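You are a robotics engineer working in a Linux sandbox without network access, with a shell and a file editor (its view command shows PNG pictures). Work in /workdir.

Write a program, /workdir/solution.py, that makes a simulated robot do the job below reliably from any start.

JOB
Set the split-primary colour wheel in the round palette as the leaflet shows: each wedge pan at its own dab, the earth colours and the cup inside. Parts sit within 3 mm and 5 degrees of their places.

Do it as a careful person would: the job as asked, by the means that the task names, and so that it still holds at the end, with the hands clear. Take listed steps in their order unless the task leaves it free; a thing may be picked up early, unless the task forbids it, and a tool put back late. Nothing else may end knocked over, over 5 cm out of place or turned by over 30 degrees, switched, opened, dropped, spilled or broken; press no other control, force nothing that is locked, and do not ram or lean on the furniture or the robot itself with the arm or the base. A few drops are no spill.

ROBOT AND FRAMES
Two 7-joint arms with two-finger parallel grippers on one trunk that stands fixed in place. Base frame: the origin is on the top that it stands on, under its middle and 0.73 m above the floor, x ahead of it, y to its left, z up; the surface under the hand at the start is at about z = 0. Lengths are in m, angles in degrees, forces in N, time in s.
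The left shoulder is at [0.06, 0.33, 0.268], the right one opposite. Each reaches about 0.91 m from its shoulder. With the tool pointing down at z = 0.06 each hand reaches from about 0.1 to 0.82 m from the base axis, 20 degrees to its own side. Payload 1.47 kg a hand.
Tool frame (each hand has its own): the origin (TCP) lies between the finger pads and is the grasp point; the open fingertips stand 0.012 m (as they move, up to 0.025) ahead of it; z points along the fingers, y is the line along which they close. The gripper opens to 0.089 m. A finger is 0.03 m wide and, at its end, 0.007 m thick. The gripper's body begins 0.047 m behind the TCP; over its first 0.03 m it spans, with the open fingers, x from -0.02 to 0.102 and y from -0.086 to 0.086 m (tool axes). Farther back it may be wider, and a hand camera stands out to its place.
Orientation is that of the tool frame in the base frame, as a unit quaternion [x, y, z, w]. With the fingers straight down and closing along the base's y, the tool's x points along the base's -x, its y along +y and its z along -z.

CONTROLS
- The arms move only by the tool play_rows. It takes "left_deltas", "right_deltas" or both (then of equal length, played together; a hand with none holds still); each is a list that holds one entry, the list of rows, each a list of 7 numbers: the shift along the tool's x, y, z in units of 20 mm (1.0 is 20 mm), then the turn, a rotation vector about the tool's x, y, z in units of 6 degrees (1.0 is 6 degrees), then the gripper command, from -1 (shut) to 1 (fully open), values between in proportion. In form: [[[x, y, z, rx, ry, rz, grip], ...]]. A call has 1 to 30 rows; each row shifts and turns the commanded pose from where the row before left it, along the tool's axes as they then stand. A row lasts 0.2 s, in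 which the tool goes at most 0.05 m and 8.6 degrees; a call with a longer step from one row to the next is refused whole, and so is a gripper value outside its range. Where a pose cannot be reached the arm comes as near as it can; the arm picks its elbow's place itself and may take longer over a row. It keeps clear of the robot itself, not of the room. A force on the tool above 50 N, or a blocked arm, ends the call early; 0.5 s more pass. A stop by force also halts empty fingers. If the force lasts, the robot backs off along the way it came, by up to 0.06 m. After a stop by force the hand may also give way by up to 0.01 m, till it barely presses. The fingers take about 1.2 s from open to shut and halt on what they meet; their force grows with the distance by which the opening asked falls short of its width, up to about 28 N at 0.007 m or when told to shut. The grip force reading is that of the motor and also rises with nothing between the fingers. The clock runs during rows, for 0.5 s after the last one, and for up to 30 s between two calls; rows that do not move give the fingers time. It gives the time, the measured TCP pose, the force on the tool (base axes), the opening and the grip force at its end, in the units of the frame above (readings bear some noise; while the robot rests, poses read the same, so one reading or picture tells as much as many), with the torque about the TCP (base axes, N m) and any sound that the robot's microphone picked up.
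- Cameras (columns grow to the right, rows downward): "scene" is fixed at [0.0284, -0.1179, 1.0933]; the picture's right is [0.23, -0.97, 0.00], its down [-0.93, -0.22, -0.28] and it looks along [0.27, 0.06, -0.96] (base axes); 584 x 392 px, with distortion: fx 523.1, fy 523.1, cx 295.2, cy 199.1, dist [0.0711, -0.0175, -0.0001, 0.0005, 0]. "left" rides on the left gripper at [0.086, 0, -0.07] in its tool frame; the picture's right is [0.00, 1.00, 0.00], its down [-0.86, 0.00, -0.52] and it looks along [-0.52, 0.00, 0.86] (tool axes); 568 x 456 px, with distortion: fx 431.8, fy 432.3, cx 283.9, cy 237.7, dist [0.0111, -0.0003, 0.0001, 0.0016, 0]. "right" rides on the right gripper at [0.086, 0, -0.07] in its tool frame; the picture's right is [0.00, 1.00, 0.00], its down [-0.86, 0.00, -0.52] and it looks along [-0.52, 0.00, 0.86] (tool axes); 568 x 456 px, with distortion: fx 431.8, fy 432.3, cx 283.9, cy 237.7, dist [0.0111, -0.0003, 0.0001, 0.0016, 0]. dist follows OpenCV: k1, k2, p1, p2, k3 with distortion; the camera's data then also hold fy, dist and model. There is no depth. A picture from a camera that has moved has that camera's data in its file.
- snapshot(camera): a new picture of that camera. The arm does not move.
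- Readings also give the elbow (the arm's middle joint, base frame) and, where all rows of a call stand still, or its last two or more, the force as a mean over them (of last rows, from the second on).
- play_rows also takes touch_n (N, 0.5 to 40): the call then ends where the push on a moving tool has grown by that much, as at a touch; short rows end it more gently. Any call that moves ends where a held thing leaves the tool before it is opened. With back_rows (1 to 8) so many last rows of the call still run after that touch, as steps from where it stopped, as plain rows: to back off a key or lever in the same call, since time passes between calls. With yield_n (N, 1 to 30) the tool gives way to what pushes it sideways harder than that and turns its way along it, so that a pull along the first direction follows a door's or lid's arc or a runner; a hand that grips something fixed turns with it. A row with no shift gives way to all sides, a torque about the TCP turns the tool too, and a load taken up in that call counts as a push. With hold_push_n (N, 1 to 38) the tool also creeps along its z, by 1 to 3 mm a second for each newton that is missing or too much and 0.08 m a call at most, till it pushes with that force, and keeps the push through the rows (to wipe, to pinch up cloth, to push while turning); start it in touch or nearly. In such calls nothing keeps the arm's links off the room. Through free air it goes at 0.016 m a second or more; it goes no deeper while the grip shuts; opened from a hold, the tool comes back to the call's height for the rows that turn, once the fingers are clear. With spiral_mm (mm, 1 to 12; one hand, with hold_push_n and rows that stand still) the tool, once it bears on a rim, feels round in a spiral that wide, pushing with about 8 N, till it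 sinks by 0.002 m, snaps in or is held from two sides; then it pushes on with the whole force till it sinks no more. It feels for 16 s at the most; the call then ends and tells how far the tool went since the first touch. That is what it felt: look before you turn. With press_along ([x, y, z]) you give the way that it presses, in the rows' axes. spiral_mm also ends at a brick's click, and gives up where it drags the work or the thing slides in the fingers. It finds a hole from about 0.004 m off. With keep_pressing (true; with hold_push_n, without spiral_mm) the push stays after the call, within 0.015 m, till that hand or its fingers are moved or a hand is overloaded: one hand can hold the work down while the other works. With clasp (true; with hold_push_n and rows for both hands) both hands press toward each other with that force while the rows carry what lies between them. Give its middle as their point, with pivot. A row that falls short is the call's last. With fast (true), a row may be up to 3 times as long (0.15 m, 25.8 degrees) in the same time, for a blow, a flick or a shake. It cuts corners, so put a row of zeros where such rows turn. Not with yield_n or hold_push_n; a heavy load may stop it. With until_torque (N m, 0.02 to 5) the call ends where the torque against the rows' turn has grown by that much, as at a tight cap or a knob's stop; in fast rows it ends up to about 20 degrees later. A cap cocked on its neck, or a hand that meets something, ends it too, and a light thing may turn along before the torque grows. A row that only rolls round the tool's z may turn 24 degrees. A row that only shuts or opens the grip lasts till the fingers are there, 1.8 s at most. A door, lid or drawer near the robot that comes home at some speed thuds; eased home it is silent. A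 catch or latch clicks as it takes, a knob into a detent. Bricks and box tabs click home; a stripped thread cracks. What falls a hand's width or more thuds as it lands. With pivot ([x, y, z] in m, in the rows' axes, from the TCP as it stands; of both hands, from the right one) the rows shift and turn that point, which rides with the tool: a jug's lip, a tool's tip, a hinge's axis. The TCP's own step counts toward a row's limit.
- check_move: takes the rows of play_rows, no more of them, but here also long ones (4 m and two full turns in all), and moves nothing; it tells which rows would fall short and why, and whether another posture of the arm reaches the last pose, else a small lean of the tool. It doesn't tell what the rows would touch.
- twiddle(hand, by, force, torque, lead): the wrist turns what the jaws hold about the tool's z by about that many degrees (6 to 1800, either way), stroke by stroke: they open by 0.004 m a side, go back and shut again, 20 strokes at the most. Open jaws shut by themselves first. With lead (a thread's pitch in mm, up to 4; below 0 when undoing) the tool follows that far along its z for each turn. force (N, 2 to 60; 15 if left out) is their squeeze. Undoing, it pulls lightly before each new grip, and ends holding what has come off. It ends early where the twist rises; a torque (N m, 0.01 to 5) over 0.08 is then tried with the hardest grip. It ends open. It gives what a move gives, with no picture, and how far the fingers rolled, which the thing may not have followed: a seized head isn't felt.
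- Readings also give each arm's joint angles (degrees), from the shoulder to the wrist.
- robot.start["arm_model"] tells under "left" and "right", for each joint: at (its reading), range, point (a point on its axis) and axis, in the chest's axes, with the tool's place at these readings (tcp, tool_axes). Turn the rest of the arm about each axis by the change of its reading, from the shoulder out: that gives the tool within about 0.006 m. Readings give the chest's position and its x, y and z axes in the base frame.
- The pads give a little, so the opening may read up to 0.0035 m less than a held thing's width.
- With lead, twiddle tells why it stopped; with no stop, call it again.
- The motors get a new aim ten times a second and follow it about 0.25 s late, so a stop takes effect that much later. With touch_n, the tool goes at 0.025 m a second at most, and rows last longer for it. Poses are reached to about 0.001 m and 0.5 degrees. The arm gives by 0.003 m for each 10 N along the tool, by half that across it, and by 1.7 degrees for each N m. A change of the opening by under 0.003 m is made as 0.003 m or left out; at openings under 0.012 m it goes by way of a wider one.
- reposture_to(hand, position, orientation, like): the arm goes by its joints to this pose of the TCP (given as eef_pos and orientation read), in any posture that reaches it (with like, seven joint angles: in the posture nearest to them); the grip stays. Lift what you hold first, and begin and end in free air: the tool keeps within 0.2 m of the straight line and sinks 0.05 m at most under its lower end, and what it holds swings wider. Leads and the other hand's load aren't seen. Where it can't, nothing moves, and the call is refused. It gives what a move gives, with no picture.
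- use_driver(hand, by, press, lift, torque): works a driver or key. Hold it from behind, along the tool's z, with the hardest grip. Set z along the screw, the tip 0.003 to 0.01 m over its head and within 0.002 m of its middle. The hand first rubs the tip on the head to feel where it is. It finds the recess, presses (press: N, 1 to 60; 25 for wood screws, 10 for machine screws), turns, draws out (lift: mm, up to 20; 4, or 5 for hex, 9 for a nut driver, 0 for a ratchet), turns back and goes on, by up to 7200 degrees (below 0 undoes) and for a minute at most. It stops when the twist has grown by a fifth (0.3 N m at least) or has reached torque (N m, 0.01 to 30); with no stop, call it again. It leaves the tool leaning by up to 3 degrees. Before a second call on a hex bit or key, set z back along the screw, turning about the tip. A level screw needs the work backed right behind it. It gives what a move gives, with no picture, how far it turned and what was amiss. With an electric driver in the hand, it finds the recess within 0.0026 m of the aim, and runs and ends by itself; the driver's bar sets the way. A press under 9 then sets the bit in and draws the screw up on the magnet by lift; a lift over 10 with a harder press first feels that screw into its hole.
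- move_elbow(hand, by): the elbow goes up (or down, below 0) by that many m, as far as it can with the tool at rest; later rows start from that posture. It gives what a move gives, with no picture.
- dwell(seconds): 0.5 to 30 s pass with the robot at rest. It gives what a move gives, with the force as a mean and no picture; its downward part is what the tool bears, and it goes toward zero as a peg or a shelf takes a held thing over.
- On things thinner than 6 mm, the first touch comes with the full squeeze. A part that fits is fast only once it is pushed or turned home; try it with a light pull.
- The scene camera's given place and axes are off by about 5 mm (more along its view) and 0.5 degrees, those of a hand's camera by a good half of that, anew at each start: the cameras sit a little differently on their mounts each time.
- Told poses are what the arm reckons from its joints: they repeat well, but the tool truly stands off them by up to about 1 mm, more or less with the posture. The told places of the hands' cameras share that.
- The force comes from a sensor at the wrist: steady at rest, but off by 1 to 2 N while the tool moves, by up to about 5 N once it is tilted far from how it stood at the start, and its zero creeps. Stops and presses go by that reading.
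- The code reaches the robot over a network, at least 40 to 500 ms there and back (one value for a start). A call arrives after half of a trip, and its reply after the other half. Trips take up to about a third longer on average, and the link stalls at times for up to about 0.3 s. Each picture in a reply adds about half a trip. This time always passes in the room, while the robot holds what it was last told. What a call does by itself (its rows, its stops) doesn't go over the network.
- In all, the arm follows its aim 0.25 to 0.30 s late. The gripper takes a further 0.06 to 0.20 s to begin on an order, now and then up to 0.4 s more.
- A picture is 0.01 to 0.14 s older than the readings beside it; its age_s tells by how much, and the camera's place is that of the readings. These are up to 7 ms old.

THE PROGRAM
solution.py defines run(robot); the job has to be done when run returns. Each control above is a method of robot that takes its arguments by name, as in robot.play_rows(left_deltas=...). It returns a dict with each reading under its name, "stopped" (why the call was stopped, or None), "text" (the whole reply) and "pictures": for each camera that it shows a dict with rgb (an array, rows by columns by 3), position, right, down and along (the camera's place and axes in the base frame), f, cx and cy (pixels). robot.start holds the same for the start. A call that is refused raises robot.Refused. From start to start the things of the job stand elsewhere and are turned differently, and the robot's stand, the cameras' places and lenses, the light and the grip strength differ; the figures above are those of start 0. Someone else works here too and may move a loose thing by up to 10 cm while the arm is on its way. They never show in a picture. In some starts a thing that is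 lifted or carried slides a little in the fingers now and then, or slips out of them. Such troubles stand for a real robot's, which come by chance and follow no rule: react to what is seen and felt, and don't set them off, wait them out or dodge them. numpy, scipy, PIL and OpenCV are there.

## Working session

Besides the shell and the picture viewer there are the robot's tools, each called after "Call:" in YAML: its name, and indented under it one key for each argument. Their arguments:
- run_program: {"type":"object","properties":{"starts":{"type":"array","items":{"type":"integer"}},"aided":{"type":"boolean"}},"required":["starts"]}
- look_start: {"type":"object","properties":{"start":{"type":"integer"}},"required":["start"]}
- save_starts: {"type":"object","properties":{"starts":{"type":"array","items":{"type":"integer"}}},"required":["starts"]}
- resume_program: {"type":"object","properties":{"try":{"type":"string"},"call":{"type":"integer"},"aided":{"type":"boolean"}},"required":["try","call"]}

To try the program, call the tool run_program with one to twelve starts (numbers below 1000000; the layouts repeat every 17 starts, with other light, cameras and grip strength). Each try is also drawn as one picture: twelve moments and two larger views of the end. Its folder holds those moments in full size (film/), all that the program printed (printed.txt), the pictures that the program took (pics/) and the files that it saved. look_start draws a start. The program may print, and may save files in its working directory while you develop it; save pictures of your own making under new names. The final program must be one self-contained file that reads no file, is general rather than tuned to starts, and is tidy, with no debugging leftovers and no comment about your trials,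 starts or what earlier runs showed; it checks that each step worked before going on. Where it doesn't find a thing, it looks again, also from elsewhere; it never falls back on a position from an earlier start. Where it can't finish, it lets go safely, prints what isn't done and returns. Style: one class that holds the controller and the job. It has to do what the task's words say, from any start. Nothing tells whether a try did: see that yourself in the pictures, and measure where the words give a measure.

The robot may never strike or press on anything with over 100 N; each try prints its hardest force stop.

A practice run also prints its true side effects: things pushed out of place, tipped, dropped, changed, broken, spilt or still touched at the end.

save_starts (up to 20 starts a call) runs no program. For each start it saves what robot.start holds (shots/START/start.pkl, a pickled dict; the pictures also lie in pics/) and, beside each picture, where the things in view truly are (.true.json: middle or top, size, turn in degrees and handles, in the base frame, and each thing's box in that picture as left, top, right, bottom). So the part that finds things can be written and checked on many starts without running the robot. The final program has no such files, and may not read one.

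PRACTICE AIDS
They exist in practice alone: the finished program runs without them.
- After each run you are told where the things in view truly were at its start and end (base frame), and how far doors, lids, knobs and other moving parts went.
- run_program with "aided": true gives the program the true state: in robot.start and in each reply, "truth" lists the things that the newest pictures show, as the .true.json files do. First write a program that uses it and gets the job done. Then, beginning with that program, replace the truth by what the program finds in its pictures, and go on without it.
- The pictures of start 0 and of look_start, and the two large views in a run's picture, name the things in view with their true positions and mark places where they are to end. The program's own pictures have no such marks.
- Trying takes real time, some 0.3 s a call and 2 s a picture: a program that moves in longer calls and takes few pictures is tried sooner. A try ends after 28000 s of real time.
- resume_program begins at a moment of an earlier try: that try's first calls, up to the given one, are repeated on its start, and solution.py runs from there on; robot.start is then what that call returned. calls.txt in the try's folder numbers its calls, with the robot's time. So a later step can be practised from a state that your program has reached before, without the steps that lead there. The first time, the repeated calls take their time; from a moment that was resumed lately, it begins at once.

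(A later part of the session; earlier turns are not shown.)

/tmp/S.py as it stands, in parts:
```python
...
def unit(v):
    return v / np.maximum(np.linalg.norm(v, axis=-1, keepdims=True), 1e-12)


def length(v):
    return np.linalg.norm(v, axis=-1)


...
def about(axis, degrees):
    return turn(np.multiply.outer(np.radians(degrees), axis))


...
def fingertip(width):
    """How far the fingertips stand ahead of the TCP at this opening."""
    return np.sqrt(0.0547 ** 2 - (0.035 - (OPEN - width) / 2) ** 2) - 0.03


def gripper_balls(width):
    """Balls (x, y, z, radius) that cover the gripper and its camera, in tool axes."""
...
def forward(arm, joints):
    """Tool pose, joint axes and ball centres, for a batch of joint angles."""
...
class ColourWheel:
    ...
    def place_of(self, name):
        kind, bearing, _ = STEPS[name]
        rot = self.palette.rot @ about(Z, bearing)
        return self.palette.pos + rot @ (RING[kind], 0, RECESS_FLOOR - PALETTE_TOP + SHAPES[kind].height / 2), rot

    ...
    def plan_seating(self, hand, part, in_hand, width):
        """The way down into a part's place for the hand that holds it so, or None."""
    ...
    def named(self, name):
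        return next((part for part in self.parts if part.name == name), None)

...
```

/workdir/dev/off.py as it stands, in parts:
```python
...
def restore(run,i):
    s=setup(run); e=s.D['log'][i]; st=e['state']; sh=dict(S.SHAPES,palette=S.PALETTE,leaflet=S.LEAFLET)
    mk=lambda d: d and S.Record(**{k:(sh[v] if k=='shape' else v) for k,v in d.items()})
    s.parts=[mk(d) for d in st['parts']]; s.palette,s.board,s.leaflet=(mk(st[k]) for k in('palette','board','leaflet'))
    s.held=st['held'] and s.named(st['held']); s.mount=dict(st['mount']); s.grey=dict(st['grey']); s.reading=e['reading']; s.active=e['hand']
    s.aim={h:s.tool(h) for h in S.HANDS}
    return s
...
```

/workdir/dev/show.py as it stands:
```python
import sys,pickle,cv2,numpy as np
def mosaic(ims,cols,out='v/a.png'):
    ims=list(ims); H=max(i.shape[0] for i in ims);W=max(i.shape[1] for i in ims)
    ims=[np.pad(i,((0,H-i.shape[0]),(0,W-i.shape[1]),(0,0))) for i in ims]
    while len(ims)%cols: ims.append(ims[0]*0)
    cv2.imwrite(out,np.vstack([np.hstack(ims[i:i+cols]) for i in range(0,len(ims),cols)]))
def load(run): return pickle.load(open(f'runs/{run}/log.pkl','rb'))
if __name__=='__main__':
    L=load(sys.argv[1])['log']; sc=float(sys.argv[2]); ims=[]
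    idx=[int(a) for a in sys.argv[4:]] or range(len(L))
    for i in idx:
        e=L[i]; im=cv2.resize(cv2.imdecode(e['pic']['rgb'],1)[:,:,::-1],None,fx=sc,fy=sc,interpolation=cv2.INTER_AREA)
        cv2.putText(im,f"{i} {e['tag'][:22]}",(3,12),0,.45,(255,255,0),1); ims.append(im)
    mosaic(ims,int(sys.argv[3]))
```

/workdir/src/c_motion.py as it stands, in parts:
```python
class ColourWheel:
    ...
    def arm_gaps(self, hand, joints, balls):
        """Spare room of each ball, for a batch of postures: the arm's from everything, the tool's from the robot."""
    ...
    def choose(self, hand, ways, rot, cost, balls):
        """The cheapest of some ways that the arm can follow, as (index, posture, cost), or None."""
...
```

```bash
cd /workdir && cat src/b_vision.py
```

```text
def edge_row(first, last, left, right, kind, spacing=0.004):
    """Samples of an edge: point, direction, the normals of the faces on its left and right, length and kind."""
    count = max(1, round(length(last - first) / spacing))
    return [np.r_[first + (last - first) * share, unit(last - first), left, right, length(last - first) / count, kind]
            for share in 0.5 + 0.92 * (np.arange(count) - (count - 1) / 2) / count]


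def border(outline, dark_inside, spacing=0.004):
    """Samples of a level outline that has a bright and a dark side."""
    outline = outline[::-1] if dark_inside else outline
    return [row for first, last in zip(outline, np.roll(outline, -1, 0))
            for row in edge_row(first, last, Z, Z, BORDER, spacing)]


def build_shape(kind, section, height, rim, chamfer):
    """A pan or the cup, from its outline at a given inset, with the attitudes in which to look for it."""
    rise = Z * height / 2
    top, knee, foot = section(0) + rise, section(0) - rise + 0.0025 * Z, section(chamfer) - rise
    normals, is_round = side_normals(top), len(top) > 4
    rows = border(section(rim) + rise, True)
    for k, normal in enumerate(normals):
        after, bevel = (k + 1) % len(top), unit(0.0025 * normal - chamfer * Z)
        rows += edge_row(top[k], top[after], Z, normal, CREASE)
        rows += edge_row(knee[k], knee[after], normal, bevel, SMOOTH)
        rows += edge_row(foot[k], foot[after], bevel, -Z, CREASE)
        rows += edge_row(knee[k], top[k], normals[k - 1], normal, SMOOTH if is_round else CREASE, height / 5)
    tilts = [(0, 0), (0, 180), (90, 90), (270, 90), (-20, 90), (200, 90)] + [(a, 25) for a in range(0, 360, 45)]
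    if is_round:
        attitudes = [(0, 0, 0), (0, 0, 180)] + [(yaw, 0, tilt) for tilt, step in ((17, 45), (35, 30), (60, 20), (90, 12))
                                                for yaw in range(0, 360, step)]
    else:
        attitudes = [(yaw, *tilt) for tilt in tilts for yaw in range(0, 360, 10)]
    yaw, hinge, tilt = np.array(attitudes).T
    return Record(kind=kind, is_round=is_round, height=height, edges=np.array(rows),
                  corners=np.vstack([top, top - 2 * rise]), planes=prism_planes(top, height / 2, -height / 2),
                  paint=np.array(border(section(0.008) + rise, True))[:, :3], tilts=tilt,
                  attitudes=about(Z, yaw + hinge) @ about(X, tilt) @ about(Z, -hinge))


def build_palette():
    rows = border(circle(PALETTE_RADIUS, 90), False, 0.01) + border(circle(0.019, 24), True)
    for kind, bearing, _ in STEPS.values():
        if kind != "cup":
            outline = circle(0.01595, 24) if kind == "pan" else trapezoid(0.0782, 0.1108, 0.0022)
            rows += border((outline + RING[kind] * X) @ about(Z, bearing).T, True, 0.005)
    return Record(kind="palette", edges=np.array(rows))


def build_leaflet():
    """The leaflet on its stand, about the middle of its lower edge."""
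    sheet = np.array([(.135, .21, .265), (0, .21, 0), (0, -.21, 0), (.135, -.21, .265)])
    face = unit(np.cross(sheet[1] - sheet[0], sheet[2] - sheet[1]))
    rows = [row for first, last in zip(sheet, sheet[1:]) for row in edge_row(first, last, face, face, CREASE, 0.01)]
    return Record(kind="leaflet", edges=np.array(rows), corners=np.vstack([sheet, (.195, .21, 0), (.195, -.21, 0)]),
                  planes=np.array([(*face, .006), (0, 0, 1, .27), (0, 1, 0, .216), (0, -1, 0, .216)]))


BORDER, CREASE, SMOOTH = range(3)
GAIN = 100
DOUBTFUL, LIKELY, SURE = 0.3, 0.34, 0.48
SHAPES = {
    "wedge": build_shape("wedge", lambda inset: trapezoid(.079 + inset, .11 - inset, .003 + inset), .02, .0017, .0015),
    "pan": build_shape("pan", lambda inset: circle(.0151 - inset, 24), .02, .0017, .0015),
    "cup": build_shape("cup", lambda inset: circle(.0181 - inset, 24), .04, .003, .001),
}
PALETTE, LEAFLET = build_palette(), build_leaflet()


def project(view, points):
    pixels = (points - view.pos) @ view.rot @ view.lens.T
    return pixels[..., :2] / np.maximum(pixels[..., 2:], 1e-3)


def sample(image, pixels):
    """The image's values at an array of pixels with two leading axes."""
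    return cv2.remap(image, pixels.astype(np.float32), None, cv2.INTER_LINEAR)


def from_above(view, image, corner, step, size):
    """The image laid on a level plane, from a corner on; rows go along x and columns along y."""
    plane = view.lens @ view.rot.T @ np.c_[step * Y, step * X, corner - view.pos]
    return cv2.warpPerspective(image, plane, size[::-1], flags=cv2.INTER_LINEAR | cv2.WARP_INVERSE_MAP)


def hide(view, solids):
    """The view without what these convex solids, given by their corners, cover."""
    clear = view.clear.copy()
    for corners in solids:
        corners = corners[(corners - view.pos) @ view.rot[:, 2] > 0.02]
        if len(corners):
            cv2.fillConvexPoly(clear, cv2.convexHull(project(view, corners).round().astype(np.int32)), 0)
    return Record(**{**vars(view), "clear": clear})


def hull(part, spare):
    return placed(part.shape.corners + spare * unit(part.shape.corners), part.pos, part.rot)


def visible_edges(shape, pos, rot, eye):
    """The edge samples that an eye sees, for a batch of poses. The face that looks up more is the brighter one."""
    edges = shape.edges
    faces, kind = edges[:, 6:12].reshape(-1, 2, 3), edges[:, 13]
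    rays = unit((eye - pos)[:, None] @ rot - edges[:, :3])
    seen = np.einsum("kna,nfa->knf", rays, faces) > np.where(kind == BORDER, 0.25, 0)[:, None]
    owner, index = np.nonzero(seen.any(2) & ~(seen.all(2) & (kind == SMOOTH)))
    light = np.where(seen[owner, index], np.einsum("ma,mfa->mf", rot[owner, 2], faces[index]), -2)
    signed = (light.max(1) - np.maximum(light.min(1), 0) > 0.45) & (shape.kind != "cup") | (kind[index] == BORDER)
    along = edges[index, 3:6] * (1 - 2 * light.argmax(1))[:, None]
    return Record(owner=owner, signed=signed, kind=kind[index], along=np.einsum("mab,mb->ma", rot[owner], along),
                  points=np.einsum("mab,mb->ma", rot[owner], edges[index, :3]) + pos[owner],
                  weight=edges[index, 12] * length(np.cross(along, rays[owner, index])) * np.where(signed, 1, 0.5))


def match(view, shape, pos, rot, reach):
    """Looks across each visible edge sample for the edge in the picture: how far off it is (m) and how distinct."""
    found = visible_edges(shape, pos, rot, view.pos)
    pixels = project(view, found.points)
    along = unit(project(view, found.points + 1e-4 * found.along) - pixels)
    across = along[:, ::-1] * (-1, 1)
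    rays = (found.points - view.pos) @ view.rot
    found.pixel = np.maximum(rays[:, 2], 0.02) / view.lens[0, 0]
    span = 1 + reach / found.pixel.mean()
    steps = np.arange(-int(span) - 3, int(span) + 4)
    line = pixels[:, None] + steps[:, None] * across[:, None]
    du, dv = sample(view.du, line), sample(view.dv, line)
    fall, stray = (-(du * way[:, :1, None] + dv * way[:, 1:, None]) for way in np.float32([across, along]))
    fall = length(np.where(found.signed[:, None, None], fall.clip(0), fall))
    contrast = (fall[:, 3:-3] - (fall[:, :-6] + fall[:, 6:]) / 2).clip(0) / (sample(view.grain, line)[:, 3:-3] + 1e-6)
    merit = (contrast / (contrast + 1) * (1 - length(stray) / (fall + 1e-6))[:, 3:-3].clip(0)
             * (fall[:, 3:-3] >= fall[:, 2:-4]) * (fall[:, 3:-3] > fall[:, 4:-2]))
    best, rows = (merit * np.exp(-0.4 * (steps[3:-3] / span) ** 2)).argmax(1), np.arange(len(pixels))
    before, peak, after = (fall[rows, best + k] for k in (2, 3, 4))
    fraction = (0.5 * (after - before) / np.maximum(2 * peak - before - after, 1e-6)).clip(-1, 1)
    found.offset = (steps[best + 3] + fraction) * found.pixel
    found.merit = merit[rows, best]
    found.weight = found.weight * sample(view.clear, line)[:, 2:-2].min(1)
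    found.normal = np.c_[across, -(across * rays[:, :2]).sum(1) / np.maximum(rays[:, 2], 0.02)] @ view.rot.T
    return found


def fit(views, shape, pos, rot, reaches=(.004, .003, .002, .0015, .001), spread=(.01, .01, .01, .3, .3, .3),
        axes=np.eye(3)):
    """Moves a batch of poses till the shape's edges lie on the pictures' edges; spread tells how sure they are."""
    home, count = (pos, rot), len(pos)
    stiffness = np.kron(np.eye(2), axes) / np.square(spread) @ np.kron(np.eye(2), axes.T)
    for reach in reaches:
        found = [vars(match(view, shape, pos, rot, reach)) for view in views]
        found = Record(**{key: np.concatenate([one[key][one["weight"] > 0] for one in found]) for key in found[0]})
        member = found.owner == np.arange(count)[:, None]
        rates = np.c_[found.normal, np.cross(found.points - pos[found.owner], found.normal)]
        products = (rates[:, :, None] * rates[:, None]).reshape(-1, 36)
        pull = np.c_[home[0] - pos, between(rot, home[1])] @ stiffness
        trust = found.merit ** 2 * found.weight * np.where(found.signed, 1, 0.4) / 0.004 / found.pixel ** 2
        miss, scale = found.offset, 0.5 * found.pixel + 0.25 * reach
        for slack in (3, 1.5, 1, 1):
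            weight = member * trust / (1 + (miss / scale / slack) ** 2) ** 2
            information = (weight @ products).reshape(-1, 6, 6) + stiffness
            step = np.linalg.solve(information, (weight @ (rates * found.offset[:, None]) + pull)[..., None])[..., 0]
            miss = found.offset - (rates * step[found.owner]).sum(1)
        pos, rot = pos + step[:, :3], turn(step[:, 3:]) @ rot
    support = found.merit / (1 + (miss / scale / 2) ** 4)
    weight = found.weight[:, None] * np.c_[np.ones(len(miss)), (unit(found.normal * (1, 1, 0)) @ circle(1, 16).T) ** 6]
    seen = member @ weight
    share = member @ (support[:, None] * weight) / (seen + 0.003)
    quality = (share[:, 0] + share.min(1)) / 2
    return [Record(shape=shape, pos=pos[k], rot=rot[k], quality=quality[k], seen=seen[k, 0],
                   score=(quality[k] - 0.25) * seen[k, 0] / len(views)) for k in range(count)]


def refit(views, thing, **options):
    return fit(views, thing.shape, thing.pos[None], thing.rot[None], **options)[0]


def slopes_from_above(view, corner, step, size):
    """On a level plane: the bearing in which the picture darkens, how distinctly, and where it is clear."""
    image = cv2.GaussianBlur(np.float32(from_above(view, view.rgb, corner, step, size)), (0, 0), 0.6)
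    dx, dy = (-cv2.Sobel(image, -1, k, 1 - k, scale=1 / 8) for k in (0, 1))
    channel = (dx ** 2 + dy ** 2).argmax(2)[..., None]
    dx, dy = (np.take_along_axis(slope, channel, 2)[..., 0] for slope in (dx, dy))
    power = dx ** 2 + dy ** 2
    clear = cv2.erode(from_above(view, view.clear, corner, step, size), np.ones((5, 5)))
    grain = np.float32(from_above(view, view.grain, corner, step, size))
    return np.arctan2(dy, dx), clear * power / (power + 2 * grain ** 2 + 1e-6), clear


def edge_maps(view, corner, size):
    """On a level plane, in millimetres: what speaks for an edge of each of 16 bearings, unsigned and then signed."""
    bearing, strength, clear = slopes_from_above(view, corner, 0.001, size)
    maps = np.array([cv2.GaussianBlur(cv2.dilate(strength * np.cos(bearing - k * np.pi / 8).clip(0) ** 8,
                                                 np.ones((3, 3))), (0, 0), 1.2) for k in range(16)])
    return (np.concatenate([np.maximum(maps, np.roll(maps, 8, 0)) - 0.1, maps]) - 0.25) * clear


def edge_votes(view, maps, corner, slide, shape, pos, rot):
    """How well the edge maps bear out each of some poses, slid each way in steps of 2 mm."""
    window = np.lib.stride_tricks.sliding_window_view(maps, (2 * slide + 1,) * 2, (1, 2))[..., ::2, ::2]
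    seen = visible_edges(shape, pos, rot, view.pos)
    rays = seen.points - view.pos
    cell = ((view.pos + rays * (corner[2] - view.pos[2]) / rays[:, 2:] - corner)[:, :2] * 1000 - slide).round()
    dark = np.cross(rays, seen.along)
    channel = (np.arctan2(dark[:, 1], dark[:, 0]) * 8 / np.pi).round() % 16 + 16 * seen.signed
    keys = np.ravel_multi_index(np.c_[channel, cell].astype(int).T, window.shape[:3], "clip")
    keys, column = np.unique(keys, return_inverse=True)
    weights = csc_matrix((seen.weight.astype(np.float32), (seen.owner, column)), (len(pos), len(keys)))
    return sum(weights[:, batch] @ window[np.unravel_index(keys[batch], window.shape[:3])].reshape(len(batch), -1)
               for batch in np.array_split(range(len(keys)), 1 + len(keys) // 2000))


def search(views, spot, floors, shapes, radius):
    """Fits of the given shapes to whatever lies near a spot, resting at one of the given heights; best first."""
    half, slide = int(1000 * radius) + 80, 2 * int(500 * radius)
    corner = np.r_[spot[:2] - half / 1000, np.mean(floors) + 0.02]
    maps = [edge_maps(view, corner, (2 * half + 1,) * 2) for view in views]
    fits = []
    for shape in shapes:
        rot, places, merit = shape.attitudes, [], []
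        for floor in floors:
            pos = spot * (1, 1, 0) + np.outer(floor - (rot[:, 2] @ shape.corners.T).min(1), Z)
            votes = sum(edge_votes(*pair, corner, slide, shape, pos, rot) for pair in zip(views, maps))
            pos[:, :2] += (2 * np.c_[np.divmod(votes.argmax(1), slide + 1)] - slide) / 1000
            places.extend(pos)
            merit.extend(votes.max(1))
        order = np.argsort(merit)[::-1]
        tilts = shape.tilts[order % len(rot)]
        picks = np.unique(np.concatenate([order[:3]] + [order[tilts == tilt][:3] for tilt in (0, 90, 180)]))
        fits += fit(views, shape, np.array(places)[picks], rot[picks % len(rot)])
    for found in fits:
        found.score += paint_evidence(views, found)
    return sorted(fits, key=lambda found: -found.score)


def face_colour(view, part, end=1):
    """The colour of a part's top (or bottom) against the board's grey, and how squarely the view shows that face."""
    pixels = project(view, placed(part.shape.paint * (1, 1, end), part.pos, part.rot))[None]
    clear = sample(view.clear, pixels)[0] > 0
    if clear.mean() < 0.5:
        return np.ones(3), 0
    colour = (np.median(sample(view.rgb, pixels)[0, clear], 0) / GAIN + 2) / view.grey
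    return colour, max(0, end * unit(view.pos - part.pos) @ part.rot[:, 2] - 0.15)


def paint_evidence(views, part):
    """Speaks for a pose that has paint on the pan's top, and against one that has it on its bottom."""
    if part.shape.kind == "cup":
        return 0
    total = 0
    for view in views:
        for end, least in ((1, -0.3 if part.shape.is_round else -1), (-1, 0)):
            colour, facing = face_colour(view, part, end)
            total += end * np.sqrt(facing) * np.clip((0.58 - colour.min() / colour.max()) / 0.12, least, 1)
    return total / len(views) * (0.02 if part.shape.is_round else 0.04)


def find_disc(view, near, radius):
    """Where a view shows the palette's bright outline best within some distance of a point, and how well."""
    step, ring = 0.002, int(PALETTE_RADIUS / 0.002) + 3
    half = int(radius / step) + ring
    corner = np.r_[near[:2] - half * step, PALETTE_TOP]
    bearing, strength, _ = slopes_from_above(view, corner, step, (2 * half + 1,) * 2)
    offsets = np.mgrid[-ring:ring + 1, -ring:ring + 1]
    band = np.exp(-0.5 * (np.hypot(*offsets) - PALETTE_RADIUS / step) ** 2)
    kernels = band / band.sum() * offsets * step / PALETTE_RADIUS
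    votes = sum(cv2.filter2D(strength * part(bearing), -1, kernel)
                for part, kernel in zip((np.cos, np.sin), kernels))[ring:-ring, ring:-ring]
    return votes.max(), corner + step * np.r_[np.add(np.unravel_index(votes.argmax(), votes.shape), ring), 0]


def tint(colour):
    """A colour without its brightness."""
    colour = np.asarray(colour, float) + 8
    return colour / colour.sum(-1, keepdims=True) - 1 / 3


def paint_of(views, part):
    """The paint's colour in percent of the board's grey, as if it faced up; None if no view shows it."""
    colours, facing = map(np.array, zip(*(face_colour(view, part) for view in views)))
    if facing.max() < 0.1:
        return None
    return 100 * np.average(colours, 0, facing ** 2) / (SIDE_LIGHT + (1 - SIDE_LIGHT) * part.rot[2, 2])


def colour_miss(seen, wanted):
    """How unlike two colours are; hue counts most, since light and glare change the rest."""
    depth = tint(seen) @ unit(tint(wanted))
    return ((length(tint(seen)) ** 2 - depth ** 2) / 0.025 ** 2 + (depth - length(tint(wanted))) ** 2 / 0.07 ** 2
            + np.log(np.sum(seen) / np.sum(wanted)) ** 2 / 0.35 ** 2)


def painted_end(views, part):
    """Which end (1 or -1) of a round pan on its side holds the paint; the glossy bottom mirrors the bench."""
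    paints, votes = [colour for kind, _, colour in STEPS.values() if kind == "pan"], 0
    for view in views:
        for end in (1, -1):
            colour, facing = face_colour(view, part, end)
            bare, *painted = (colour_miss(100 * colour / SIDE_LIGHT, wanted) for wanted in [BARE] + paints)
            votes += end * facing * np.clip(bare - min(painted), -3, 10)
    return 1 if votes >= 0 else -1


def dab_votes(view, centre):
    """For each whole degree that the palette may be turned by, how well its dabs fit the view."""
    pixels = project(view, centre + circle(DAB_RING, 360))[None]
    seen, clear = tint(sample(view.rgb, pixels)[0] / GAIN), sample(view.clear, pixels)[0]
    wanted = np.zeros((360, 3))
    for kind, bearing, colour in STEPS.values():
        if kind == "wedge":
            wanted[bearing - 8:bearing + 9] = unit(tint(colour))
    seen = (seen - np.median(seen[clear > 0], 0)) * clear[:, None]
    seen /= length(seen)[:, None] + 0.08
    return np.array([(np.roll(wanted, degrees, 0) * seen).sum() for degrees in range(360)])


def corner_map(views, corner, step, size):
    """On a level plane, how strongly the views show edges of more than one direction: where things may lie."""
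    total, count = 0, 0.3
    for view in views:
        bearing, strength, clear = slopes_from_above(view, corner, step, size)
        every, *aligned = (cv2.GaussianBlur(strength ** 3 * part, (0, 0), 0.012 / step)
                           for part in (1, np.cos(2 * bearing), np.sin(2 * bearing)))
        total, count = total + (every - np.hypot(*aligned)) * clear, count + clear
    return total / count


def ways_to_hold(shape):
    """Tool frames in the part's axes, with the least and greatest width between the jaws and a cost."""
    if shape.is_round:
        across = 2 * shape.planes[0, 3]
        jaws = [(axis, across, across, 0) for axis in circle(1, 24)]
    else:
        jaws = [(X, .031, .031, 0), (-X, .031, .031, 0), (Y, .049, .072, 16), (-Y, .049, .072, 16)]
    jaws += [(axis, shape.height, shape.height, 3) for axis in (Z, -Z)]
    for axis, least, most, cost in jaws:
        ahead = X if abs(axis[2]) > 0.5 else -Z
        for frame in about(axis, np.arange(0, 360, 15)) @ np.c_[np.cross(axis, ahead), axis, ahead]:
            if least == most or frame[2, 2] < -0.6:
                yield frame, least, most, cost


def purposes(shape, frame, plain, up_now):
    """What a hold may serve for: (into the palette?, the part's axis that will point up, tips' height, cost)."""
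    back, lean = -frame[:, 2], np.degrees(np.arccos(np.clip(-frame[2, 2], -1, 1)))
    if plain and lean < 1:
        yield from ((True, Z, shape.height / 2 + rise, 300 * rise) for rise in (.0005, .0025, .0045))
    if abs(frame[2, 1]) < 0.5:
        for rest in (0, 15, 30):
            if rest <= lean < rest + 65:
                yield False, about(unit(np.cross(Z, back)), rest) @ Z, .004, 10 + rest / 12
        if (shape.is_round or not plain) and 25 < lean < 155:
            yield False, unit(back * (1, 1, 0)), .004, 20
        if lean < 35:
            yield False, Z, shape.height - 0.007, 13
    elif shape.kind != "cup":
        yield False, unit(back + 1.1 * Z), .002, 11
    yield False, up_now, .004, 22


def holds(part):
    """Every hold on a part that covers enough of it and keeps the gripper off the ground, now and at putting down."""
    shape, up_now, found = part.shape, part.rot[2], []
    for frame, least, most, cost in ways_to_hold(shape):
        steep = -frame[:, 2] @ up_now
        if steep < 0.42 or least < most and up_now[2] < 0.9:
            continue
        width = (least + most) / 2
        balls = gripper_balls(width)
        for final, up, height, extra in purposes(shape, frame, cost == 0, up_now):
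            tips = 0.008 * frame[:, 2]
            for axis in [up] if final else [up_now, up]:
                way = axis - frame[:, 1] * (frame[:, 1] @ axis)
                dip = abs(axis @ frame) @ (0.015, 0.007 + (width + LET_GO) / 2, 0)
                tips = tips + way * max(0, (shape.corners @ axis).min() + height + dip - tips @ axis) / (way @ axis)
            pos = tips - fingertip(width) * frame[:, 2]
            span = shape.height * Z if abs(frame[2, 1]) < 0.5 else -0.03 * frame[:, 2]
            spine = (np.outer(np.linspace(-0.4, 0.5, 10), span) - tips) @ frame
            cover = np.mean((abs(spine[:, 0]) < 0.014) & (spine[:, 2] < -0.001))
            lowest = (placed(balls[:, :3], pos, frame) @ up - balls[:, 3]).min() - (shape.corners @ up).min()
            if cover > 0.25 and lowest > 0.003:
                found.append(Record(pos=pos, rot=frame, least=least, most=most, final=final, up=up,
                                    cost=cost + extra + (1 - steep) + (1 - cover) + 2 * abs(frame[:, 1] @ up_now)))
    return found
```

```bash
cd /workdir && cat src/d_see.py; cat dev/off.py; cat dev/trace.py
```

```text
    # ---- pictures

    def snap(self, hand):
        self.reading = self.robot.dwell(seconds=0.5)
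        picture = self.robot.snapshot(camera=hand)["pictures"][hand]
        lens = np.array([[picture["f"], 0, picture["cx"] - 0.5],
                         [0, picture.get("fy", picture["f"]), picture["cy"] - 0.5], [0, 0, 1]])
        rgb = GAIN * np.asarray(picture["rgb"], np.float32)
        maps = cv2.initUndistortRectifyMap(lens, np.array(picture.get("dist", np.zeros(5))), None, lens,
                                           rgb.shape[1::-1], cv2.CV_32FC1)
        rgb = cv2.GaussianBlur(cv2.remap(rgb, *maps, cv2.INTER_LANCZOS4, borderMode=cv2.BORDER_REPLICATE), (0, 0), 0.6)
        axes = Rotation.from_matrix(np.c_[picture["right"], picture["down"], picture["along"]]).as_matrix()
        du, dv = (np.int16(cv2.Sobel(rgb, -1, 1 - k, k, scale=1 / 8)) for k in (0, 1))
        view = Record(hand=hand, lens=lens, told=(np.array(picture["position"]), axes), rgb=np.int16(rgb), du=du, dv=dv,
                      grain=np.int16(0.8 * GAIN + 0.012 * cv2.GaussianBlur(rgb.mean(2), (0, 0), 5)),
                      clear=np.pad(np.ones(np.subtract(rgb.shape[:2], 8), np.uint8), 4))
        return self.correct(hide(self.correct(view), self.own_body(hand)))

    def correct(self, view):
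        """Gives a view its camera's true pose and the colour that the board's grey has in it."""
        pos, rot = view.told
        view.pos, view.rot = pos + rot @ self.mount[view.hand][:3], rot @ turn(self.mount[view.hand][3:])
        if self.board:
            grid = np.mgrid[-.9:.9:20j, -.95:.95:60j, 1:2].reshape(3, -1).T * np.r_[BOARD_HALF, BOARD_TOP]
            pixels = project(view, placed(grid[length(grid) > 0.14], self.board.pos, self.board.rot))[None]
            colours = sample(view.rgb, pixels)[sample(view.clear, pixels) > 0]
            if len(colours) > 40:
                self.grey[view.hand] = np.median(colours, 0) / GAIN + 2
        view.grey = self.grey[view.hand]
        return view

    def own_body(self, hand):
        """The parts of the robot that may stand in the way of this hand's camera, as corners of solids."""
        cube = np.mgrid[-1:2:2, 0:2, 0:2].reshape(3, -1).T
        tip = np.array([0, self.width(hand) / 2 - 0.0003, fingertip(self.width(hand)) + 0.001])
        finger = [tip + cube * (.0165, .0085, -.05), tip - 0.01 * Z + cube * (.011, .0145, -.04),
                  tip - 0.034 * Z + cube * (.016, .03, -.03)]
        solids = [placed(box * (1, side, 1), *self.tool(hand)) for box in finger for side in (1, -1)]
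        globe = unit(np.mgrid[-2:3, -2:3, -2:3].reshape(3, -1).T)
        balls = np.vstack([MAST_BALLS, self.limb(hand)[:len(ARM_BALLS)], self.limb(OTHER[hand])])
        flange = np.vstack([circle(0.07, 16), circle(0.07, 16) + 0.02 * Z])
        return (solids + [ball[:3] + (ball[3] + 0.004) * globe for ball in balls]
                + [flange + arm.point[0] * (1, 1, 0) for arm in self.arms.values()])

    # ---- finding the palette

    def see_palette(self, view, near, radius):
        """The palette's pose as one view shows it, or None."""
        votes, centre = find_disc(view, near, radius)
        if votes < 0.1:
            return None
        found = fit([view], PALETTE, centre[None], about(Z, [dab_votes(view, centre).argmax()]),
                    (.006, .005, .004, .003, .002, .001, .0005), (.01, .01, .005, .01, .01, .1))[0]
        return found if found.quality > 0.35 and found.seen > 0.4 else None

    def calibrate(self, sightings):
        """Finds how a hand's camera sits on its mount from (view, palette pose) pairs; gives the palette's pose."""
        rows = []
        for view, seen in sightings:
            found = match(view, PALETTE, seen.pos[None], seen.rot[None], 0.0005)
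            good = (found.merit > 0.3) & (found.weight > 0)
            edge = (found.points + found.normal * (found.offset / length(found.normal) ** 2)[:, None] - view.pos)
            rows.append((view.told, (found.points[good] - seen.pos) @ seen.rot,
                         unit(np.cross(edge, found.along))[good] @ view.rot))

        def misses(x):
            pose = np.r_[x[6:8], PALETTE_TOP], turn(x[8] * Z)
            return np.concatenate([((placed(points, *pose) - pos - rot @ x[:3]) @ rot @ turn(x[3:6]) * normals).sum(1)
                                   for (pos, rot), points, normals in rows]
                                  + [np.repeat(x[:6] * np.repeat([0.02, 0.01], 3), 50)]) * 1000

        view, seen = sightings[0]
        first = np.r_[self.mount[view.hand], seen.pos[:2], between(np.eye(3), seen.rot)[2]]
        best = least_squares(misses, first, loss="soft_l1", f_scale=0.5, x_scale=0.001).x
        self.mount[view.hand] = best[:6]
        return Record(shape=PALETTE, pos=np.r_[best[6:8], PALETTE_TOP], rot=turn(best[8] * Z))

    def find_leaflet(self, views):
        spots = np.array([(ahead, aside, 0) for ahead in (0.165, 0.177) for aside in np.arange(-0.15, 0.15, 0.01)])
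        best = max(fit(views, LEAFLET, placed(spots, self.board.pos, self.board.rot),
                       np.tile(self.board.rot, (len(spots), 1, 1)), (.006, .005, .003, .002),
                       (.01, .01, .0002, .001, .02, .03)), key=lambda found: found.quality)
        return best if best.quality > 0.3 else None

    # ---- finding the parts

    def ground(self, points):
        """The height of the bench, the board or the palette under some points."""
        on_board = (abs((points - self.board.pos) @ self.board.rot)[..., :2] < BOARD_HALF).all(-1)
        return np.where(length((points - self.palette.pos)[..., :2]) < PALETTE_RADIUS, PALETTE_TOP, on_board * BOARD_TOP)

    def uncluttered(self, views, but=None):
        """The views without the leaflet and the parts that are known."""
        solids = [hull(thing, 0.003) for thing in self.parts + [self.leaflet] if thing and thing is not but]
        return [hide(view, solids) for view in views]

    def best_views(self, views, spot, count=3):
        """The views that show a spot best, from different sides."""
        ring = (spot + np.vstack([circle(0.03, 12), circle(0.012, 6)]))[None]
        worth = np.array([sample(view.clear, project(view, ring)).mean() ** 2 * (view.pos - spot)[2]
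                          / length(view.pos - spot) ** 2 for view in views])
        rays, chosen = unit(np.array([view.pos for view in views]) - spot), []
        while len(chosen) < count and worth.max() > 0.1:
            chosen.append(worth.argmax())
            worth *= np.minimum(1, 2 * length(rays - rays[chosen[-1]]))
        return [views[k] for k in chosen]

    def rests(self, part):
        """Whether a pose is one in which a part can lie: on something, and not inside it."""
        points = placed(part.shape.edges[:, :3], part.pos, part.rot)
        over_palette = length((points - self.palette.pos)[:, :2]) < PALETTE_RADIUS
        solids = self.obstacles()
        return (distance_to(solids, points).min() < 0.004 and
                distance_to(solids, points + np.outer(over_palette, Z) * (PALETTE_TOP - RECESS_FLOOR)).min() > -0.004)

    def recognise(self, views, spot, radius):
        """The unknown part that the views show best near a spot, or None."""
        views = self.uncluttered(views)
        best = self.best_views(views, spot)
        if not best:
            return None
        floors = set(self.ground(spot + np.vstack([circle(radius + 0.02, 12), Z])))
        if PALETTE_TOP in floors:
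            floors |= {RECESS_FLOOR, RECESS_FLOOR + 0.02}
        for found in search(best, spot, sorted(floors), SHAPES.values(), radius):
            if found.score > 0.008 and found.quality > DOUBTFUL and self.rests(found):
                if found.shape.kind == "pan" and abs(found.rot[2, 2]) < 0.6 and painted_end(views, found) < 0:
                    found.rot = found.rot @ about(X, 180)
                flat = self.ground(found.pos) + found.shape.height / 2
                if abs(found.rot[2, 2]) > 0.996 and abs(found.pos[2] - flat) < 0.002:
                    found.pos[2], found.rot = flat, levelling(found.rot[:, 2] * found.rot[2, 2].round()) @ found.rot
                found.colour = paint_of(views if found.rot[2, 2] < 0.6 else best, found)
                return found
        return None

    def enlist(self, part):
        """Adds a part and names all parts by their colours; of two that claim one name, the older record goes."""
        parts = [part] + self.parts
        cost = [[1e6 if one.shape.kind != kind else 8 * (one is not part) + (
            12 if one.colour is None or kind == "cup" else colour_miss(one.colour, colour))
            for kind, _, colour in STEPS.values()] for one in parts]
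        self.parts = []
        for row, column in zip(*linear_sum_assignment(cost)):
            if cost[row][column] < 1e6:
                parts[row].name = list(STEPS)[column]
                self.parts.append(parts[row])

    def forget(self, part):
        self.parts = [other for other in self.parts if other is not part]
        self.last_place = part.pos * (1, 1, 0) + 0.025 * Z

    def looks(self, spot, distance, sides):
        """Views of a spot from several sides, by whichever hand can get them."""
        hands = sorted(HANDS, key=lambda hand: length(spot - self.arms[hand].point[0]) - 0.2 * (hand == self.active))
        views = [self.look(hands[0], spot, distance, side) or self.look(hands[1], spot, distance, side)
                 for side in sides]
        return [view for view in views if view]

    def all_round(self, slope, count=3):
        return circle(slope, count) @ about(Z, self.random.uniform(0, 360)) + Z

    def inspect(self, spot):
        """Looks at a spot from close by and enlists what lies there; a part on its side is seen from both ends."""
        views = self.looks(spot, 0.18, self.all_round(0.6))
        found = self.recognise(views, spot, 0.03)
        if found and abs(found.rot[2, 2]) < 0.6:
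            views += self.looks(found.pos, 0.18, [0.3 * Z + end * found.rot[:, 2] for end in (1, -1)])
            views.sort(key=lambda view: unit(view.pos - found.pos) @ found.rot[:, 2])
            found = self.recognise([views[k] for k in {0, len(views) // 2, len(views) - 1}], found.pos, 0.015)
        if found and found.quality > LIKELY:
            self.enlist(found)

    def detect(self, views, on_palette=False):
        """Enlists the unknown parts that the views show; doubtful ones get a closer look."""
        step, corner = 0.002, self.board.pos + (-0.34, -0.66, 0.022)
        disc = np.vstack([self.palette.pos + circle(PALETTE_RADIUS + 0.003, 32) - drop * Z for drop in (0, 0.015)])
        heat = corner_map([hide(view, [disc]) for view in self.uncluttered(views)], corner, step, (345, 660))
        if on_palette:
            spots = self.palette.pos + np.vstack([0 * Z, circle(0.085, 8)])
            heat[tuple(((spots - corner)[:, :2] / step).astype(int).T)] = 0.3
        doubtful = []
        for _ in range(45):
            if heat.max() < 0.2 or len(self.parts) == len(STEPS):
                break
            cell = np.unravel_index(heat.argmax(), heat.shape)
            cv2.circle(heat, (int(cell[1]), int(cell[0])), 12, 0, -1)
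            found = self.recognise(views, corner + step * np.r_[cell, 0], 0.04)
            if found and found.quality > SURE:
                if found.rot[2, 2] > 0.6:
                    self.enlist(found)
                else:
                    self.inspect(found.pos)
                outline = ((hull(found, 0.016) - corner)[:, 1::-1] / step).astype(np.int32)
                cv2.fillConvexPoly(heat, cv2.convexHull(outline), 0)
            elif found:
                doubtful.append(found)
        visited = []
        for found in sorted(doubtful, key=lambda found: -found.quality):
            if len(self.parts) < len(STEPS) and all(length(found.pos - one.pos) > 0.025 for one in self.parts + visited):
                visited.append(found)
                self.inspect(found.pos)

    def survey(self, hand, reach=1.0):
        """Views of this hand's half of the board and of the bench round it."""
        stations = [(-.12, .2, -.2, -.2), (-.12, .45, .1, .3), (.12, .45, -.1, .3), (.14, .2, -.2, -.2)]
        mirror = self.board.rot * (1, SIDE[hand], 1)
        views = [self.look(hand, self.board.pos + mirror @ (x * reach ** 2, y * reach, 0.02), 0.36, mirror @ (*side, 1))
                 for x, y, *side in stations]
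        return [view for view in views if view]

    def track(self, views, part):
        """Tells whether some views still show a part as it lay, and corrects its place by the little that it is off."""
        views = self.uncluttered(views, part)
        found = refit(views, part, spread=(.01, .01, 1e-6, 1e-5, 1e-5, .3))
        least = max(np.clip(0.6 * part.quality, DOUBTFUL, 0.42), refit(views, part).quality - 0.2)
        if found.quality < least or found.seen < 0.03 or length(found.pos - part.pos) > 0.003:
            return False
        part.pos, part.rot = found.pos, found.rot
        return True

    def track_palette(self, view):
        """Renews the palette's pose, and that of what is in it, from a view; tells whether the view shows it."""
        view = self.uncluttered([view])[0]
        found = refit([view], self.palette, reaches=(.003, .002, .001, .0005), spread=(.01, .01) + (1e-5,) * 4)
        if found.quality < DOUBTFUL or found.seen < 0.1 or length(found.pos - self.palette.pos) > 0.003:
            found = self.see_palette(view, self.palette.pos, 0.13)
            if not found:
                return False
            found.rot = levelling(found.rot[:, 2]) @ found.rot
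        change = found.rot @ self.palette.rot.T
        for part in self.parts:
            if part is not self.held and length(part.pos - self.palette.pos) < PALETTE_RADIUS:
                part.pos, part.rot = found.pos + change @ (part.pos - self.palette.pos), change @ part.rot
        self.palette = found
        return True

    def track_in_hand(self, view):
        """Renews the pose of the held part in the fingers, in which it may have slid or swung."""
        part, (pos, rot) = self.held, self.tool(self.active)
        part.pos, part.rot = pos + rot @ part.in_hand[0], rot @ part.in_hand[1]
        slips = np.array([(x, z, swing) for x in (0, -.005, .005) for z in (0, .005) for swing in (0, -12, 12)])
        fits = fit([view], part.shape, part.pos + slips[:, :2] @ rot[:, ::2].T, about(rot[:, 1], slips[:, 2]) @ part.rot,
                   (.003, .002, .0015, .001, .0007), (.002, .0005, .002, .005, .1, .01), rot)
        best = max(fits, key=lambda found: found.quality - 8 * length(found.pos - part.pos))
        unmoved = refit([view], part, reaches=(.0015, .001, .0007), spread=(.001, .001) + (1e-6,) * 4, axes=rot)
        if best.quality > DOUBTFUL and (best.quality > unmoved.quality + 0.1 or length(unmoved.pos - part.pos) > 0.001):
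            part.pos, part.rot = best.pos, best.rot
            part.in_hand = rot.T @ (best.pos - pos), rot.T @ best.rot
import sys,os,time,glob,types; sys.path.insert(0,'dev')
from show import *
np.set_printoptions(precision=3,suppress=True,linewidth=190)
S=types.ModuleType('S'); src=''.join(open(f).read() for f in sorted(glob.glob('src/*.py'))); open('/tmp/S.py','w').write(src); exec(compile(src,'/tmp/S.py','exec'),S.__dict__)
RUNS=['007_start0','007_start6']+['008_start%d'%i for i in (1,2,8,10,11,13)]
class Fake:
    Refused=KeyError
    def dwell(s,**k): return s.e['reading']
    def snapshot(s,camera): return {'pictures':{camera:dict(s.e['pic'],rgb=cv2.imdecode(s.e['pic']['rgb'],1))}}
def setup(run):
    D=load(run); r=Fake(); r.start=D['start']; s=S.ColourWheel(r); s.D=D; s.truth={t['name']:t for e in D['log'] for t in e['truth'] or []}
    return s
def view(s,i):
    s.robot.e=s.D['log'][i]; v=s.snap(s.robot.e['hand']); v.i=i; v.tag=s.robot.e['tag']; return v
def overlay(v,things,centre=None,half=.05,size=300,dots=True):
    if centre is None: o=np.zeros(2); k=size/568; W,H=size,int(456*k)
    else:
        c=S.project(v,centre); h=half*v.lens[0,0]/S.length(centre-v.pos); o=c-h; k=size/2/h; W=H=size
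    im=v.rgb*(0.6+0.4*v.clear[...,None])
    im=cv2.warpAffine(im,np.array([[k,0,-o[0]*k],[0,k,-o[1]*k]]),(W,H),flags=cv2.INTER_CUBIC).clip(0,255).astype('u1')[:,:,::-1].copy()
    for t in things if dots else []:
        m=S.match(v,t.shape,t.pos[None],t.rot[None],.001)
        for p,q,w in zip(S.project(v,m.points),m.merit,m.weight):
            if w>0: cv2.circle(im,tuple(((p-o)*k*8).round().astype(int)),8,(0,255,0) if q>.35 else (0,0,255),-1,cv2.LINE_AA,3)
    return im
def calib(s,quiet=True):
    L=s.D['log']
    for h in S.HANDS:
        sg=[]
        for i,e in enumerate(L):
            if e['tag']=='pal' and e['hand']==h:
                v=view(s,i); f=s.see_palette(v,s.D['centre'],.05)
                if f: sg.append((v,f))
        s.palette=s.calibrate(sg); out=[]
        for v,f in sg:
            s.correct(v); g=S.refit([v],s.palette,(.002,.001,.0005),(.01,.01,.005,.01,.01,.1)); out.append(((g.pos-s.palette.pos)*1000).round(1))
        if not quiet: print('  ',h,[round(float(f.quality),2) for v,f in sg],s.mount[h][:3]*1e3,np.degrees(s.mount[h][3:]),(s.palette.pos-s.D['centre'])[:2]*1e3,np.degrees(S.between(np.eye(3),s.palette.rot)[2]).round(2),abs(np.array(out)).max(0))
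    s.board=S.Record(pos=s.palette.pos*(1,1,0),rot=s.palette.rot)
def restore(run,i):
    s=setup(run); e=s.D['log'][i]; st=e['state']; sh=dict(S.SHAPES,palette=S.PALETTE,leaflet=S.LEAFLET)
    mk=lambda d: d and S.Record(**{k:(sh[v] if k=='shape' else v) for k,v in d.items()})
    s.parts=[mk(d) for d in st['parts']]; s.palette,s.board,s.leaflet=(mk(st[k]) for k in('palette','board','leaflet'))
    s.held=st['held'] and s.named(st['held']); s.mount=dict(st['mount']); s.grey=dict(st['grey']); s.reading=e['reading']; s.active=e['hand']
    s.aim={h:s.tool(h) for h in S.HANDS}
    return s
def truth(s,i,name):
    w=name.split(); return next((t for t in s.D['log'][i]['truth'] if w[-1] in t['name'] and w[0] in t['name']),None)


# ======== development trace
import pickle, sys, time, traceback
np.set_printoptions(precision=1, suppress=True, linewidth=200)
def run(robot):
    out = open('trace.txt', 'w'); log = []; moves = []; G = globals(); flags = []
    def say(*a, flag=False):
        line = '%4.0f #%d ' % (s.reading['t'], len(log) - 1) + ' '.join(str(x) for x in a)
        print(line, file=out, flush=True)
        if flag: flags.append(line)
    tilt = lambda r: round(float(np.degrees(np.arccos(np.clip(r[2, 2], -1, 1)))), 1)
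    def desc(f): return f and '%s %s t%s q%.2f s%.0f c%s' % (f.shape.kind, f.pos * 1e3, tilt(f.rot), f.quality, f.score * 1e3, None if getattr(f, 'colour', None) is None else f.colour.round())
    class W:
        n = 0
        def __getattr__(w, k):
            f = getattr(robot, k)
            if k in ('start', 'Refused'): return f
            def call(**a):
                try: r = f(**a)
                except robot.Refused as e: say('REFUSED', k, str(e)[:150], flag='no way' not in str(e)); raise
                W.n += 1
                if k in ('reposture_to', 'play_rows', 'move_elbow'):
                    h = a.get('hand') or [x for x in HANDS if x + '_deltas' in a][0]; q1 = r[h + '_joint angles']
                    gap = (distance_to(s.room()[1:], forward(s.arms[h], np.radians(q1)).balls[0]) - ARM_BALLS[:, 4])[5:].min()
                    moves.append(dict(k=k, hand=h, q0=s.reading[h + '_joint angles'], like=a.get('like'), q1=q1, dt=r['t'] - s.reading['t'], held=bool(s.held), gap=gap, n=W.n, stopped=r['stopped']))
                    if gap < .02 and s.board and not (len(moves) > 1 and moves[-2]['gap'] < gap + .002): say('NEAR', k, W.n, h, 'gap %.3f' % gap, q1)
                    if 'leant' in r['text']: say('LEANT', [l for l in r['text'].split('\n') if 'leant' in l])
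                if k == 'snapshot':
                    p = dict(r['pictures'][a['camera']]); p['rgb'] = cv2.imencode('.png', p['rgb'])[1]
                    tag = [x.name for x in traceback.extract_stack() if x.name in ('find_palette', 'take_stock', 'survey', 'inspect', 'shove', 'pick', 'seat', 'confirm', 'hunt', 'review', 'set_down')][-1]
                    snap = lambda t: t and {k: (v.kind if k == 'shape' else pickle.loads(pickle.dumps(v))) for k, v in vars(t).items()}
                    log.append(dict(tag=tag, hand=a['camera'], pic=p, reading={k: v for k, v in s.reading.items() if k not in ('truth', 'pictures')}, truth=r.get('truth'), call=W.n,
                                    state=dict(parts=[snap(t) for t in s.parts], palette=snap(s.palette), board=snap(s.board), leaflet=snap(s.leaflet), held=s.held and s.held.name, mount=dict(s.mount), grey=dict(s.grey))))
                elif k == 'check_move':
                    if 'fall short' in r['text']: say('CHECK', r['text'][:200], flag=True)
                elif r['stopped'] and 'as was asked' not in r['stopped']: say('STOP', k, W.n, r['stopped'][:150], r[(s.active or 'left') + '_eef_pos'], flag=True)
                if 'sound' in str(r.get('text')) or 'heard' in str(r.get('text')): say('SOUND', [l for l in r['text'].split('\n') if 'sound' in l or 'heard' in l], flag=True)
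                return r
            return call
    s = ColourWheel(W())
    def wrap(name, after):
        f = getattr(s, name)
        def g(*a, **k):
            t = time.process_time(); pre = s.held and s.held.in_hand, [getattr(x, 'pos', None) for x in a], s.palette
            r = f(*a, **k); after(r, a, pre, time.process_time() - t); return r
        setattr(s, name, g)
    fit0 = G['fit']; last = []; prev = []
    def fit1(*a, **k): prev[:] = last; last[:] = fit0(*a, **k); return list(last)
    G['fit'] = fit1
    wrap('calibrate', lambda r, a, p, t: say('cal', len(a[0]), r.pos * 1e3, round(np.degrees(between(np.eye(3), r.rot)[2]), 2), s.mount[a[0][0][0].hand] * 1e3))
    wrap('find_leaflet', lambda r, a, p, t: say('leaflet', desc(r), flag=not r))
    wrap('recognise', lambda r, a, p, t: say('  rec', (a[1][:2] * 1e3).round(), desc(r)))
    wrap('enlist', lambda r, a, p, t: say('  enlist', getattr(a[0], 'name', None), len(s.parts)))
    wrap('forget', lambda r, a, p, t: say('forget', a[0].name, sys._getframe(2).f_code.co_name, flag=sys._getframe(2).f_code.co_name != 'set_down'))
    wrap('plan_pick', lambda r, a, p, t: say('PLAN', a[0].name, tilt(a[0].rot), r and '%s final %s cost %.1f w %.3f open %.3f tooltilt %.0f up %s' % (r.hand, r.hold.final, r.cost, r.hold.most, r.opening, 180 - tilt(r.rot), r.hold.up), 'cpu %.1f' % t, flag=not r))
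    wrap('plan_shove', lambda r, a, p, t: say('SHOVE', a[0].name, r and (r.hand, r.way[[2, -1]].ravel() * 1e3, 180 - tilt(r.rot)), 'cpu %.1f' % t, flag=True))
    wrap('plan_setting_down', lambda r, a, p, t: say('  spot', r and (r.way[-1] * 1e3, 180 - tilt(r.rot), np.degrees(r.joints).round()), flag=not r))
    wrap('track', lambda r, a, p, t: say('  track', a[1].name, r, 'q%.2f free %.2f' % (prev[0].quality, last[0].quality), 'moved', (prev[0].pos - p[1][1]) * 1e3, *(['off', (a[1].pos - s.place_of(a[1].name)[0]) * 1e3] if length(a[1].pos - s.place_of(a[1].name)[0]) < .02 else [])))
    wrap('track_palette', lambda r, a, p, t: say('  pal', r, 'q%.2f' % last[0].quality, (s.palette.pos - p[2].pos) * 1e3, flag=not r or length(s.palette.pos - p[2].pos) > .003))
    wrap('track_in_hand', lambda r, a, p, t: say('  inhand', 'q%.2f free %.2f d%.1f' % (last[0].quality, max(f.quality for f in prev), 1e3 * length(last[0].pos - s.tool(s.active)[0] - s.tool(s.active)[1] @ p[0][0])), (s.held.in_hand[0] - p[0][0]) * 1e3, np.degrees(between(p[0][1], s.held.in_hand[1])), s.width(s.active), flag=length(s.held.in_hand[0] - p[0][0]) > .002))
    wrap('lower', lambda r, a, p, t: r[0] > 1e-4 and say('  lower', sys._getframe(2).f_code.co_name, 'short %.1f' % (r[0] * 1e3), r[1], flag=r[0] > .0025))
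    wrap('travel', lambda r, a, p, t: r or say('NO TRAVEL', a[0], np.degrees(a[1]).round(), flag=True))
    wrap('look', lambda r, a, p, t: r or say('NO LOOK', a[:2]))
    wrap('pick', lambda r, a, p, t: r or say('NO PICK', a[0].name, s.width(a[1].hand), flag=True))
    import os
    start = int(os.getcwd().split('start')[-1]); dice = np.random.default_rng(start); travel0 = s.travel; drops = []
    def travel1(hand, *a):
        r = travel0(hand, *a)
        if r and s.held and sys._getframe(1).f_code.co_name == 'seat' and dice.random() < .22 and len(drops) < 4:
            pos = s.aim[hand][0]; d = dice.normal(size=3) * (1, 1, 0) * dice.choice([.004, .015, .035])
            if s.in_reach(hand, pos + d, s.aim[hand][1]):
                s.move(hand, pos + d); w = s.opening[hand]; s.grip(hand, .05); s.grip(hand, w); drops.append(1); say('INJECT', s.held.name, d * 1e3)
        return r
    if 1000 <= start < 2000: s.travel = travel1
    try: s.run()
    finally:
        G['fit'] = fit0
        pickle.dump(dict(start={k: v for k, v in robot.start.items() if k != 'pictures'}, log=log, moves=moves), open('log.pkl', 'wb'))
        print('\n'.join(flags[:0])); print('pics', len(log), 'cpu', round(time.process_time()))
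```

```bash
cd /workdir && ls runs | tail -30 && cat > /tmp/t1.py <<'E'
from dev.off import *
import glob
run=[r.split('/')[-1] for r in sorted(glob.glob('runs/*_start36'))][-1]
print(run)
E
python /tmp/t1.py; ls runs/*_start36 runs/*_start19
```

```text
015_start5
016_start2
017_start2
018_start2
019_start11
019_start3
019_start4
019_start6
019_start7
020_start14
020_start15
020_start16
020_start17
020_start2
020_start8
020_start9
021_start17
021_start19
021_start32
021_start35
021_start44
021_start64
021_start79
021_start91
022_start1006
022_start1007
022_start1012
022_start1018
022_start36
023_start1018
022_start36
runs/021_start19:
calls.txt
film
film.png
log.pkl
pics
printed.txt
solution.py
trace.txt

runs/022_start36:
calls.txt
film
film.png
log.pkl
pics
printed.txt
solution.py
trace.txt
```

```bash
cd /workdir && cat > /tmp/t1.py <<'E'
from dev.off import *
s=restore('022_start36',40)
print(s.palette.pos, s.arms['right'].point[0], s.arms['left'].point[0], np.degrees(s.arms['right'].limits))
part=s.named('lemon yellow')
pos,rot=s.place_of(part.name); print(pos)
s.active='left'
hand='right'
arm=s.arms[hand]
for ahead in (0.25,-0.05,-0.2,-0.35,-0.45):
  for yy in (0.51,):
    base=arm.point[0]*(1,1,0)
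    p=base+ahead*S.X+0.3*S.Z; p[1]=s.board.pos[1]-yy
    r=S.about(S.Z,[90,60,120])@S.DOWN
    s.active='right'
    b=s.choose(hand,np.tile(p,(3,1))[:,None],r,np.arange(3)*.4,S.gripper_balls(S.OPEN))
    if not b: print(ahead,None); continue
    q=b[1]
    f=S.forward(arm,q)
    s.reading=dict(s.reading); s.reading['right_joint angles']=np.degrees(q); s.reading['right_eef_pos']=f.pos[0]; s.reading['right_orientation']=S.Rotation.from_matrix(f.rot[0]).as_quat()
    s.active='left'
    w=.031
    res=[s.plan_seating('left',part,(S.fingertip(w)*S.Z,fr.T),w) for fr in S.about(S.Z,[90,270])@S.DOWN]
    shoulder = base - 0.075 * S.unit(np.cross(p - base, S.Z))
    print(ahead,np.degrees(q).round(),S.length((shoulder-s.palette.pos)[:2]).round(3),[x and (round(x.cost,2),np.degrees(x.joints).round(),s.arm_gaps('left',x.joints,S.gripper_balls(.037)).min().round(3)) for x in res])
E
python /tmp/t1.py
```

```text
[ 0.291 -0.145  0.027] [ 0.061 -0.33   0.268] [0.06  0.33  0.268] [[-173. -114. -173.   -1. -173.  -93. -173.]
 [ 173.  116.  173.  179.  173.  176.  173.]]
[ 0.218 -0.206  0.03 ]
0.25 [-52. -13.   0. 119.   0.  74.  38.] 0.22 [None, None]
-0.05 [-99. -29.   0. 133.   0.  77.  -9.] 0.251 [None, None]
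-0.2 [-122.  -19.    0.  124.    0.   75.  -32.] 0.279 [(np.float64(1.09), array([  74.,   25.,    0.,  105.,    0.,   50., -156.]), np.float64(0.017)), (np.float64(0.76), array([ 74.,  25.,   0., 105.,   0.,  50.,  24.]), np.float64(0.017))]
-0.35 [-137.   -0.    0.  105.    0.   75.  -47.] 0.299 [(np.float64(0.96), array([  74.,   25.,    0.,  105.,    0.,   50., -156.]), np.float64(0.033)), (np.float64(0.64), array([ 74.,  25.,   0., 105.,   0.,  50.,  24.]), np.float64(0.033))]
-0.45 [-144.   15.    0.   86.   -0.   79.  -54.] 0.308 [(np.float64(0.96), array([  74.,   25.,    0.,  105.,    0.,   50., -156.]), np.float64(0.033)), (np.float64(0.64), array([ 74.,  25.,   0., 105.,   0.,  50.,  24.]), np.float64(0.033))]
```

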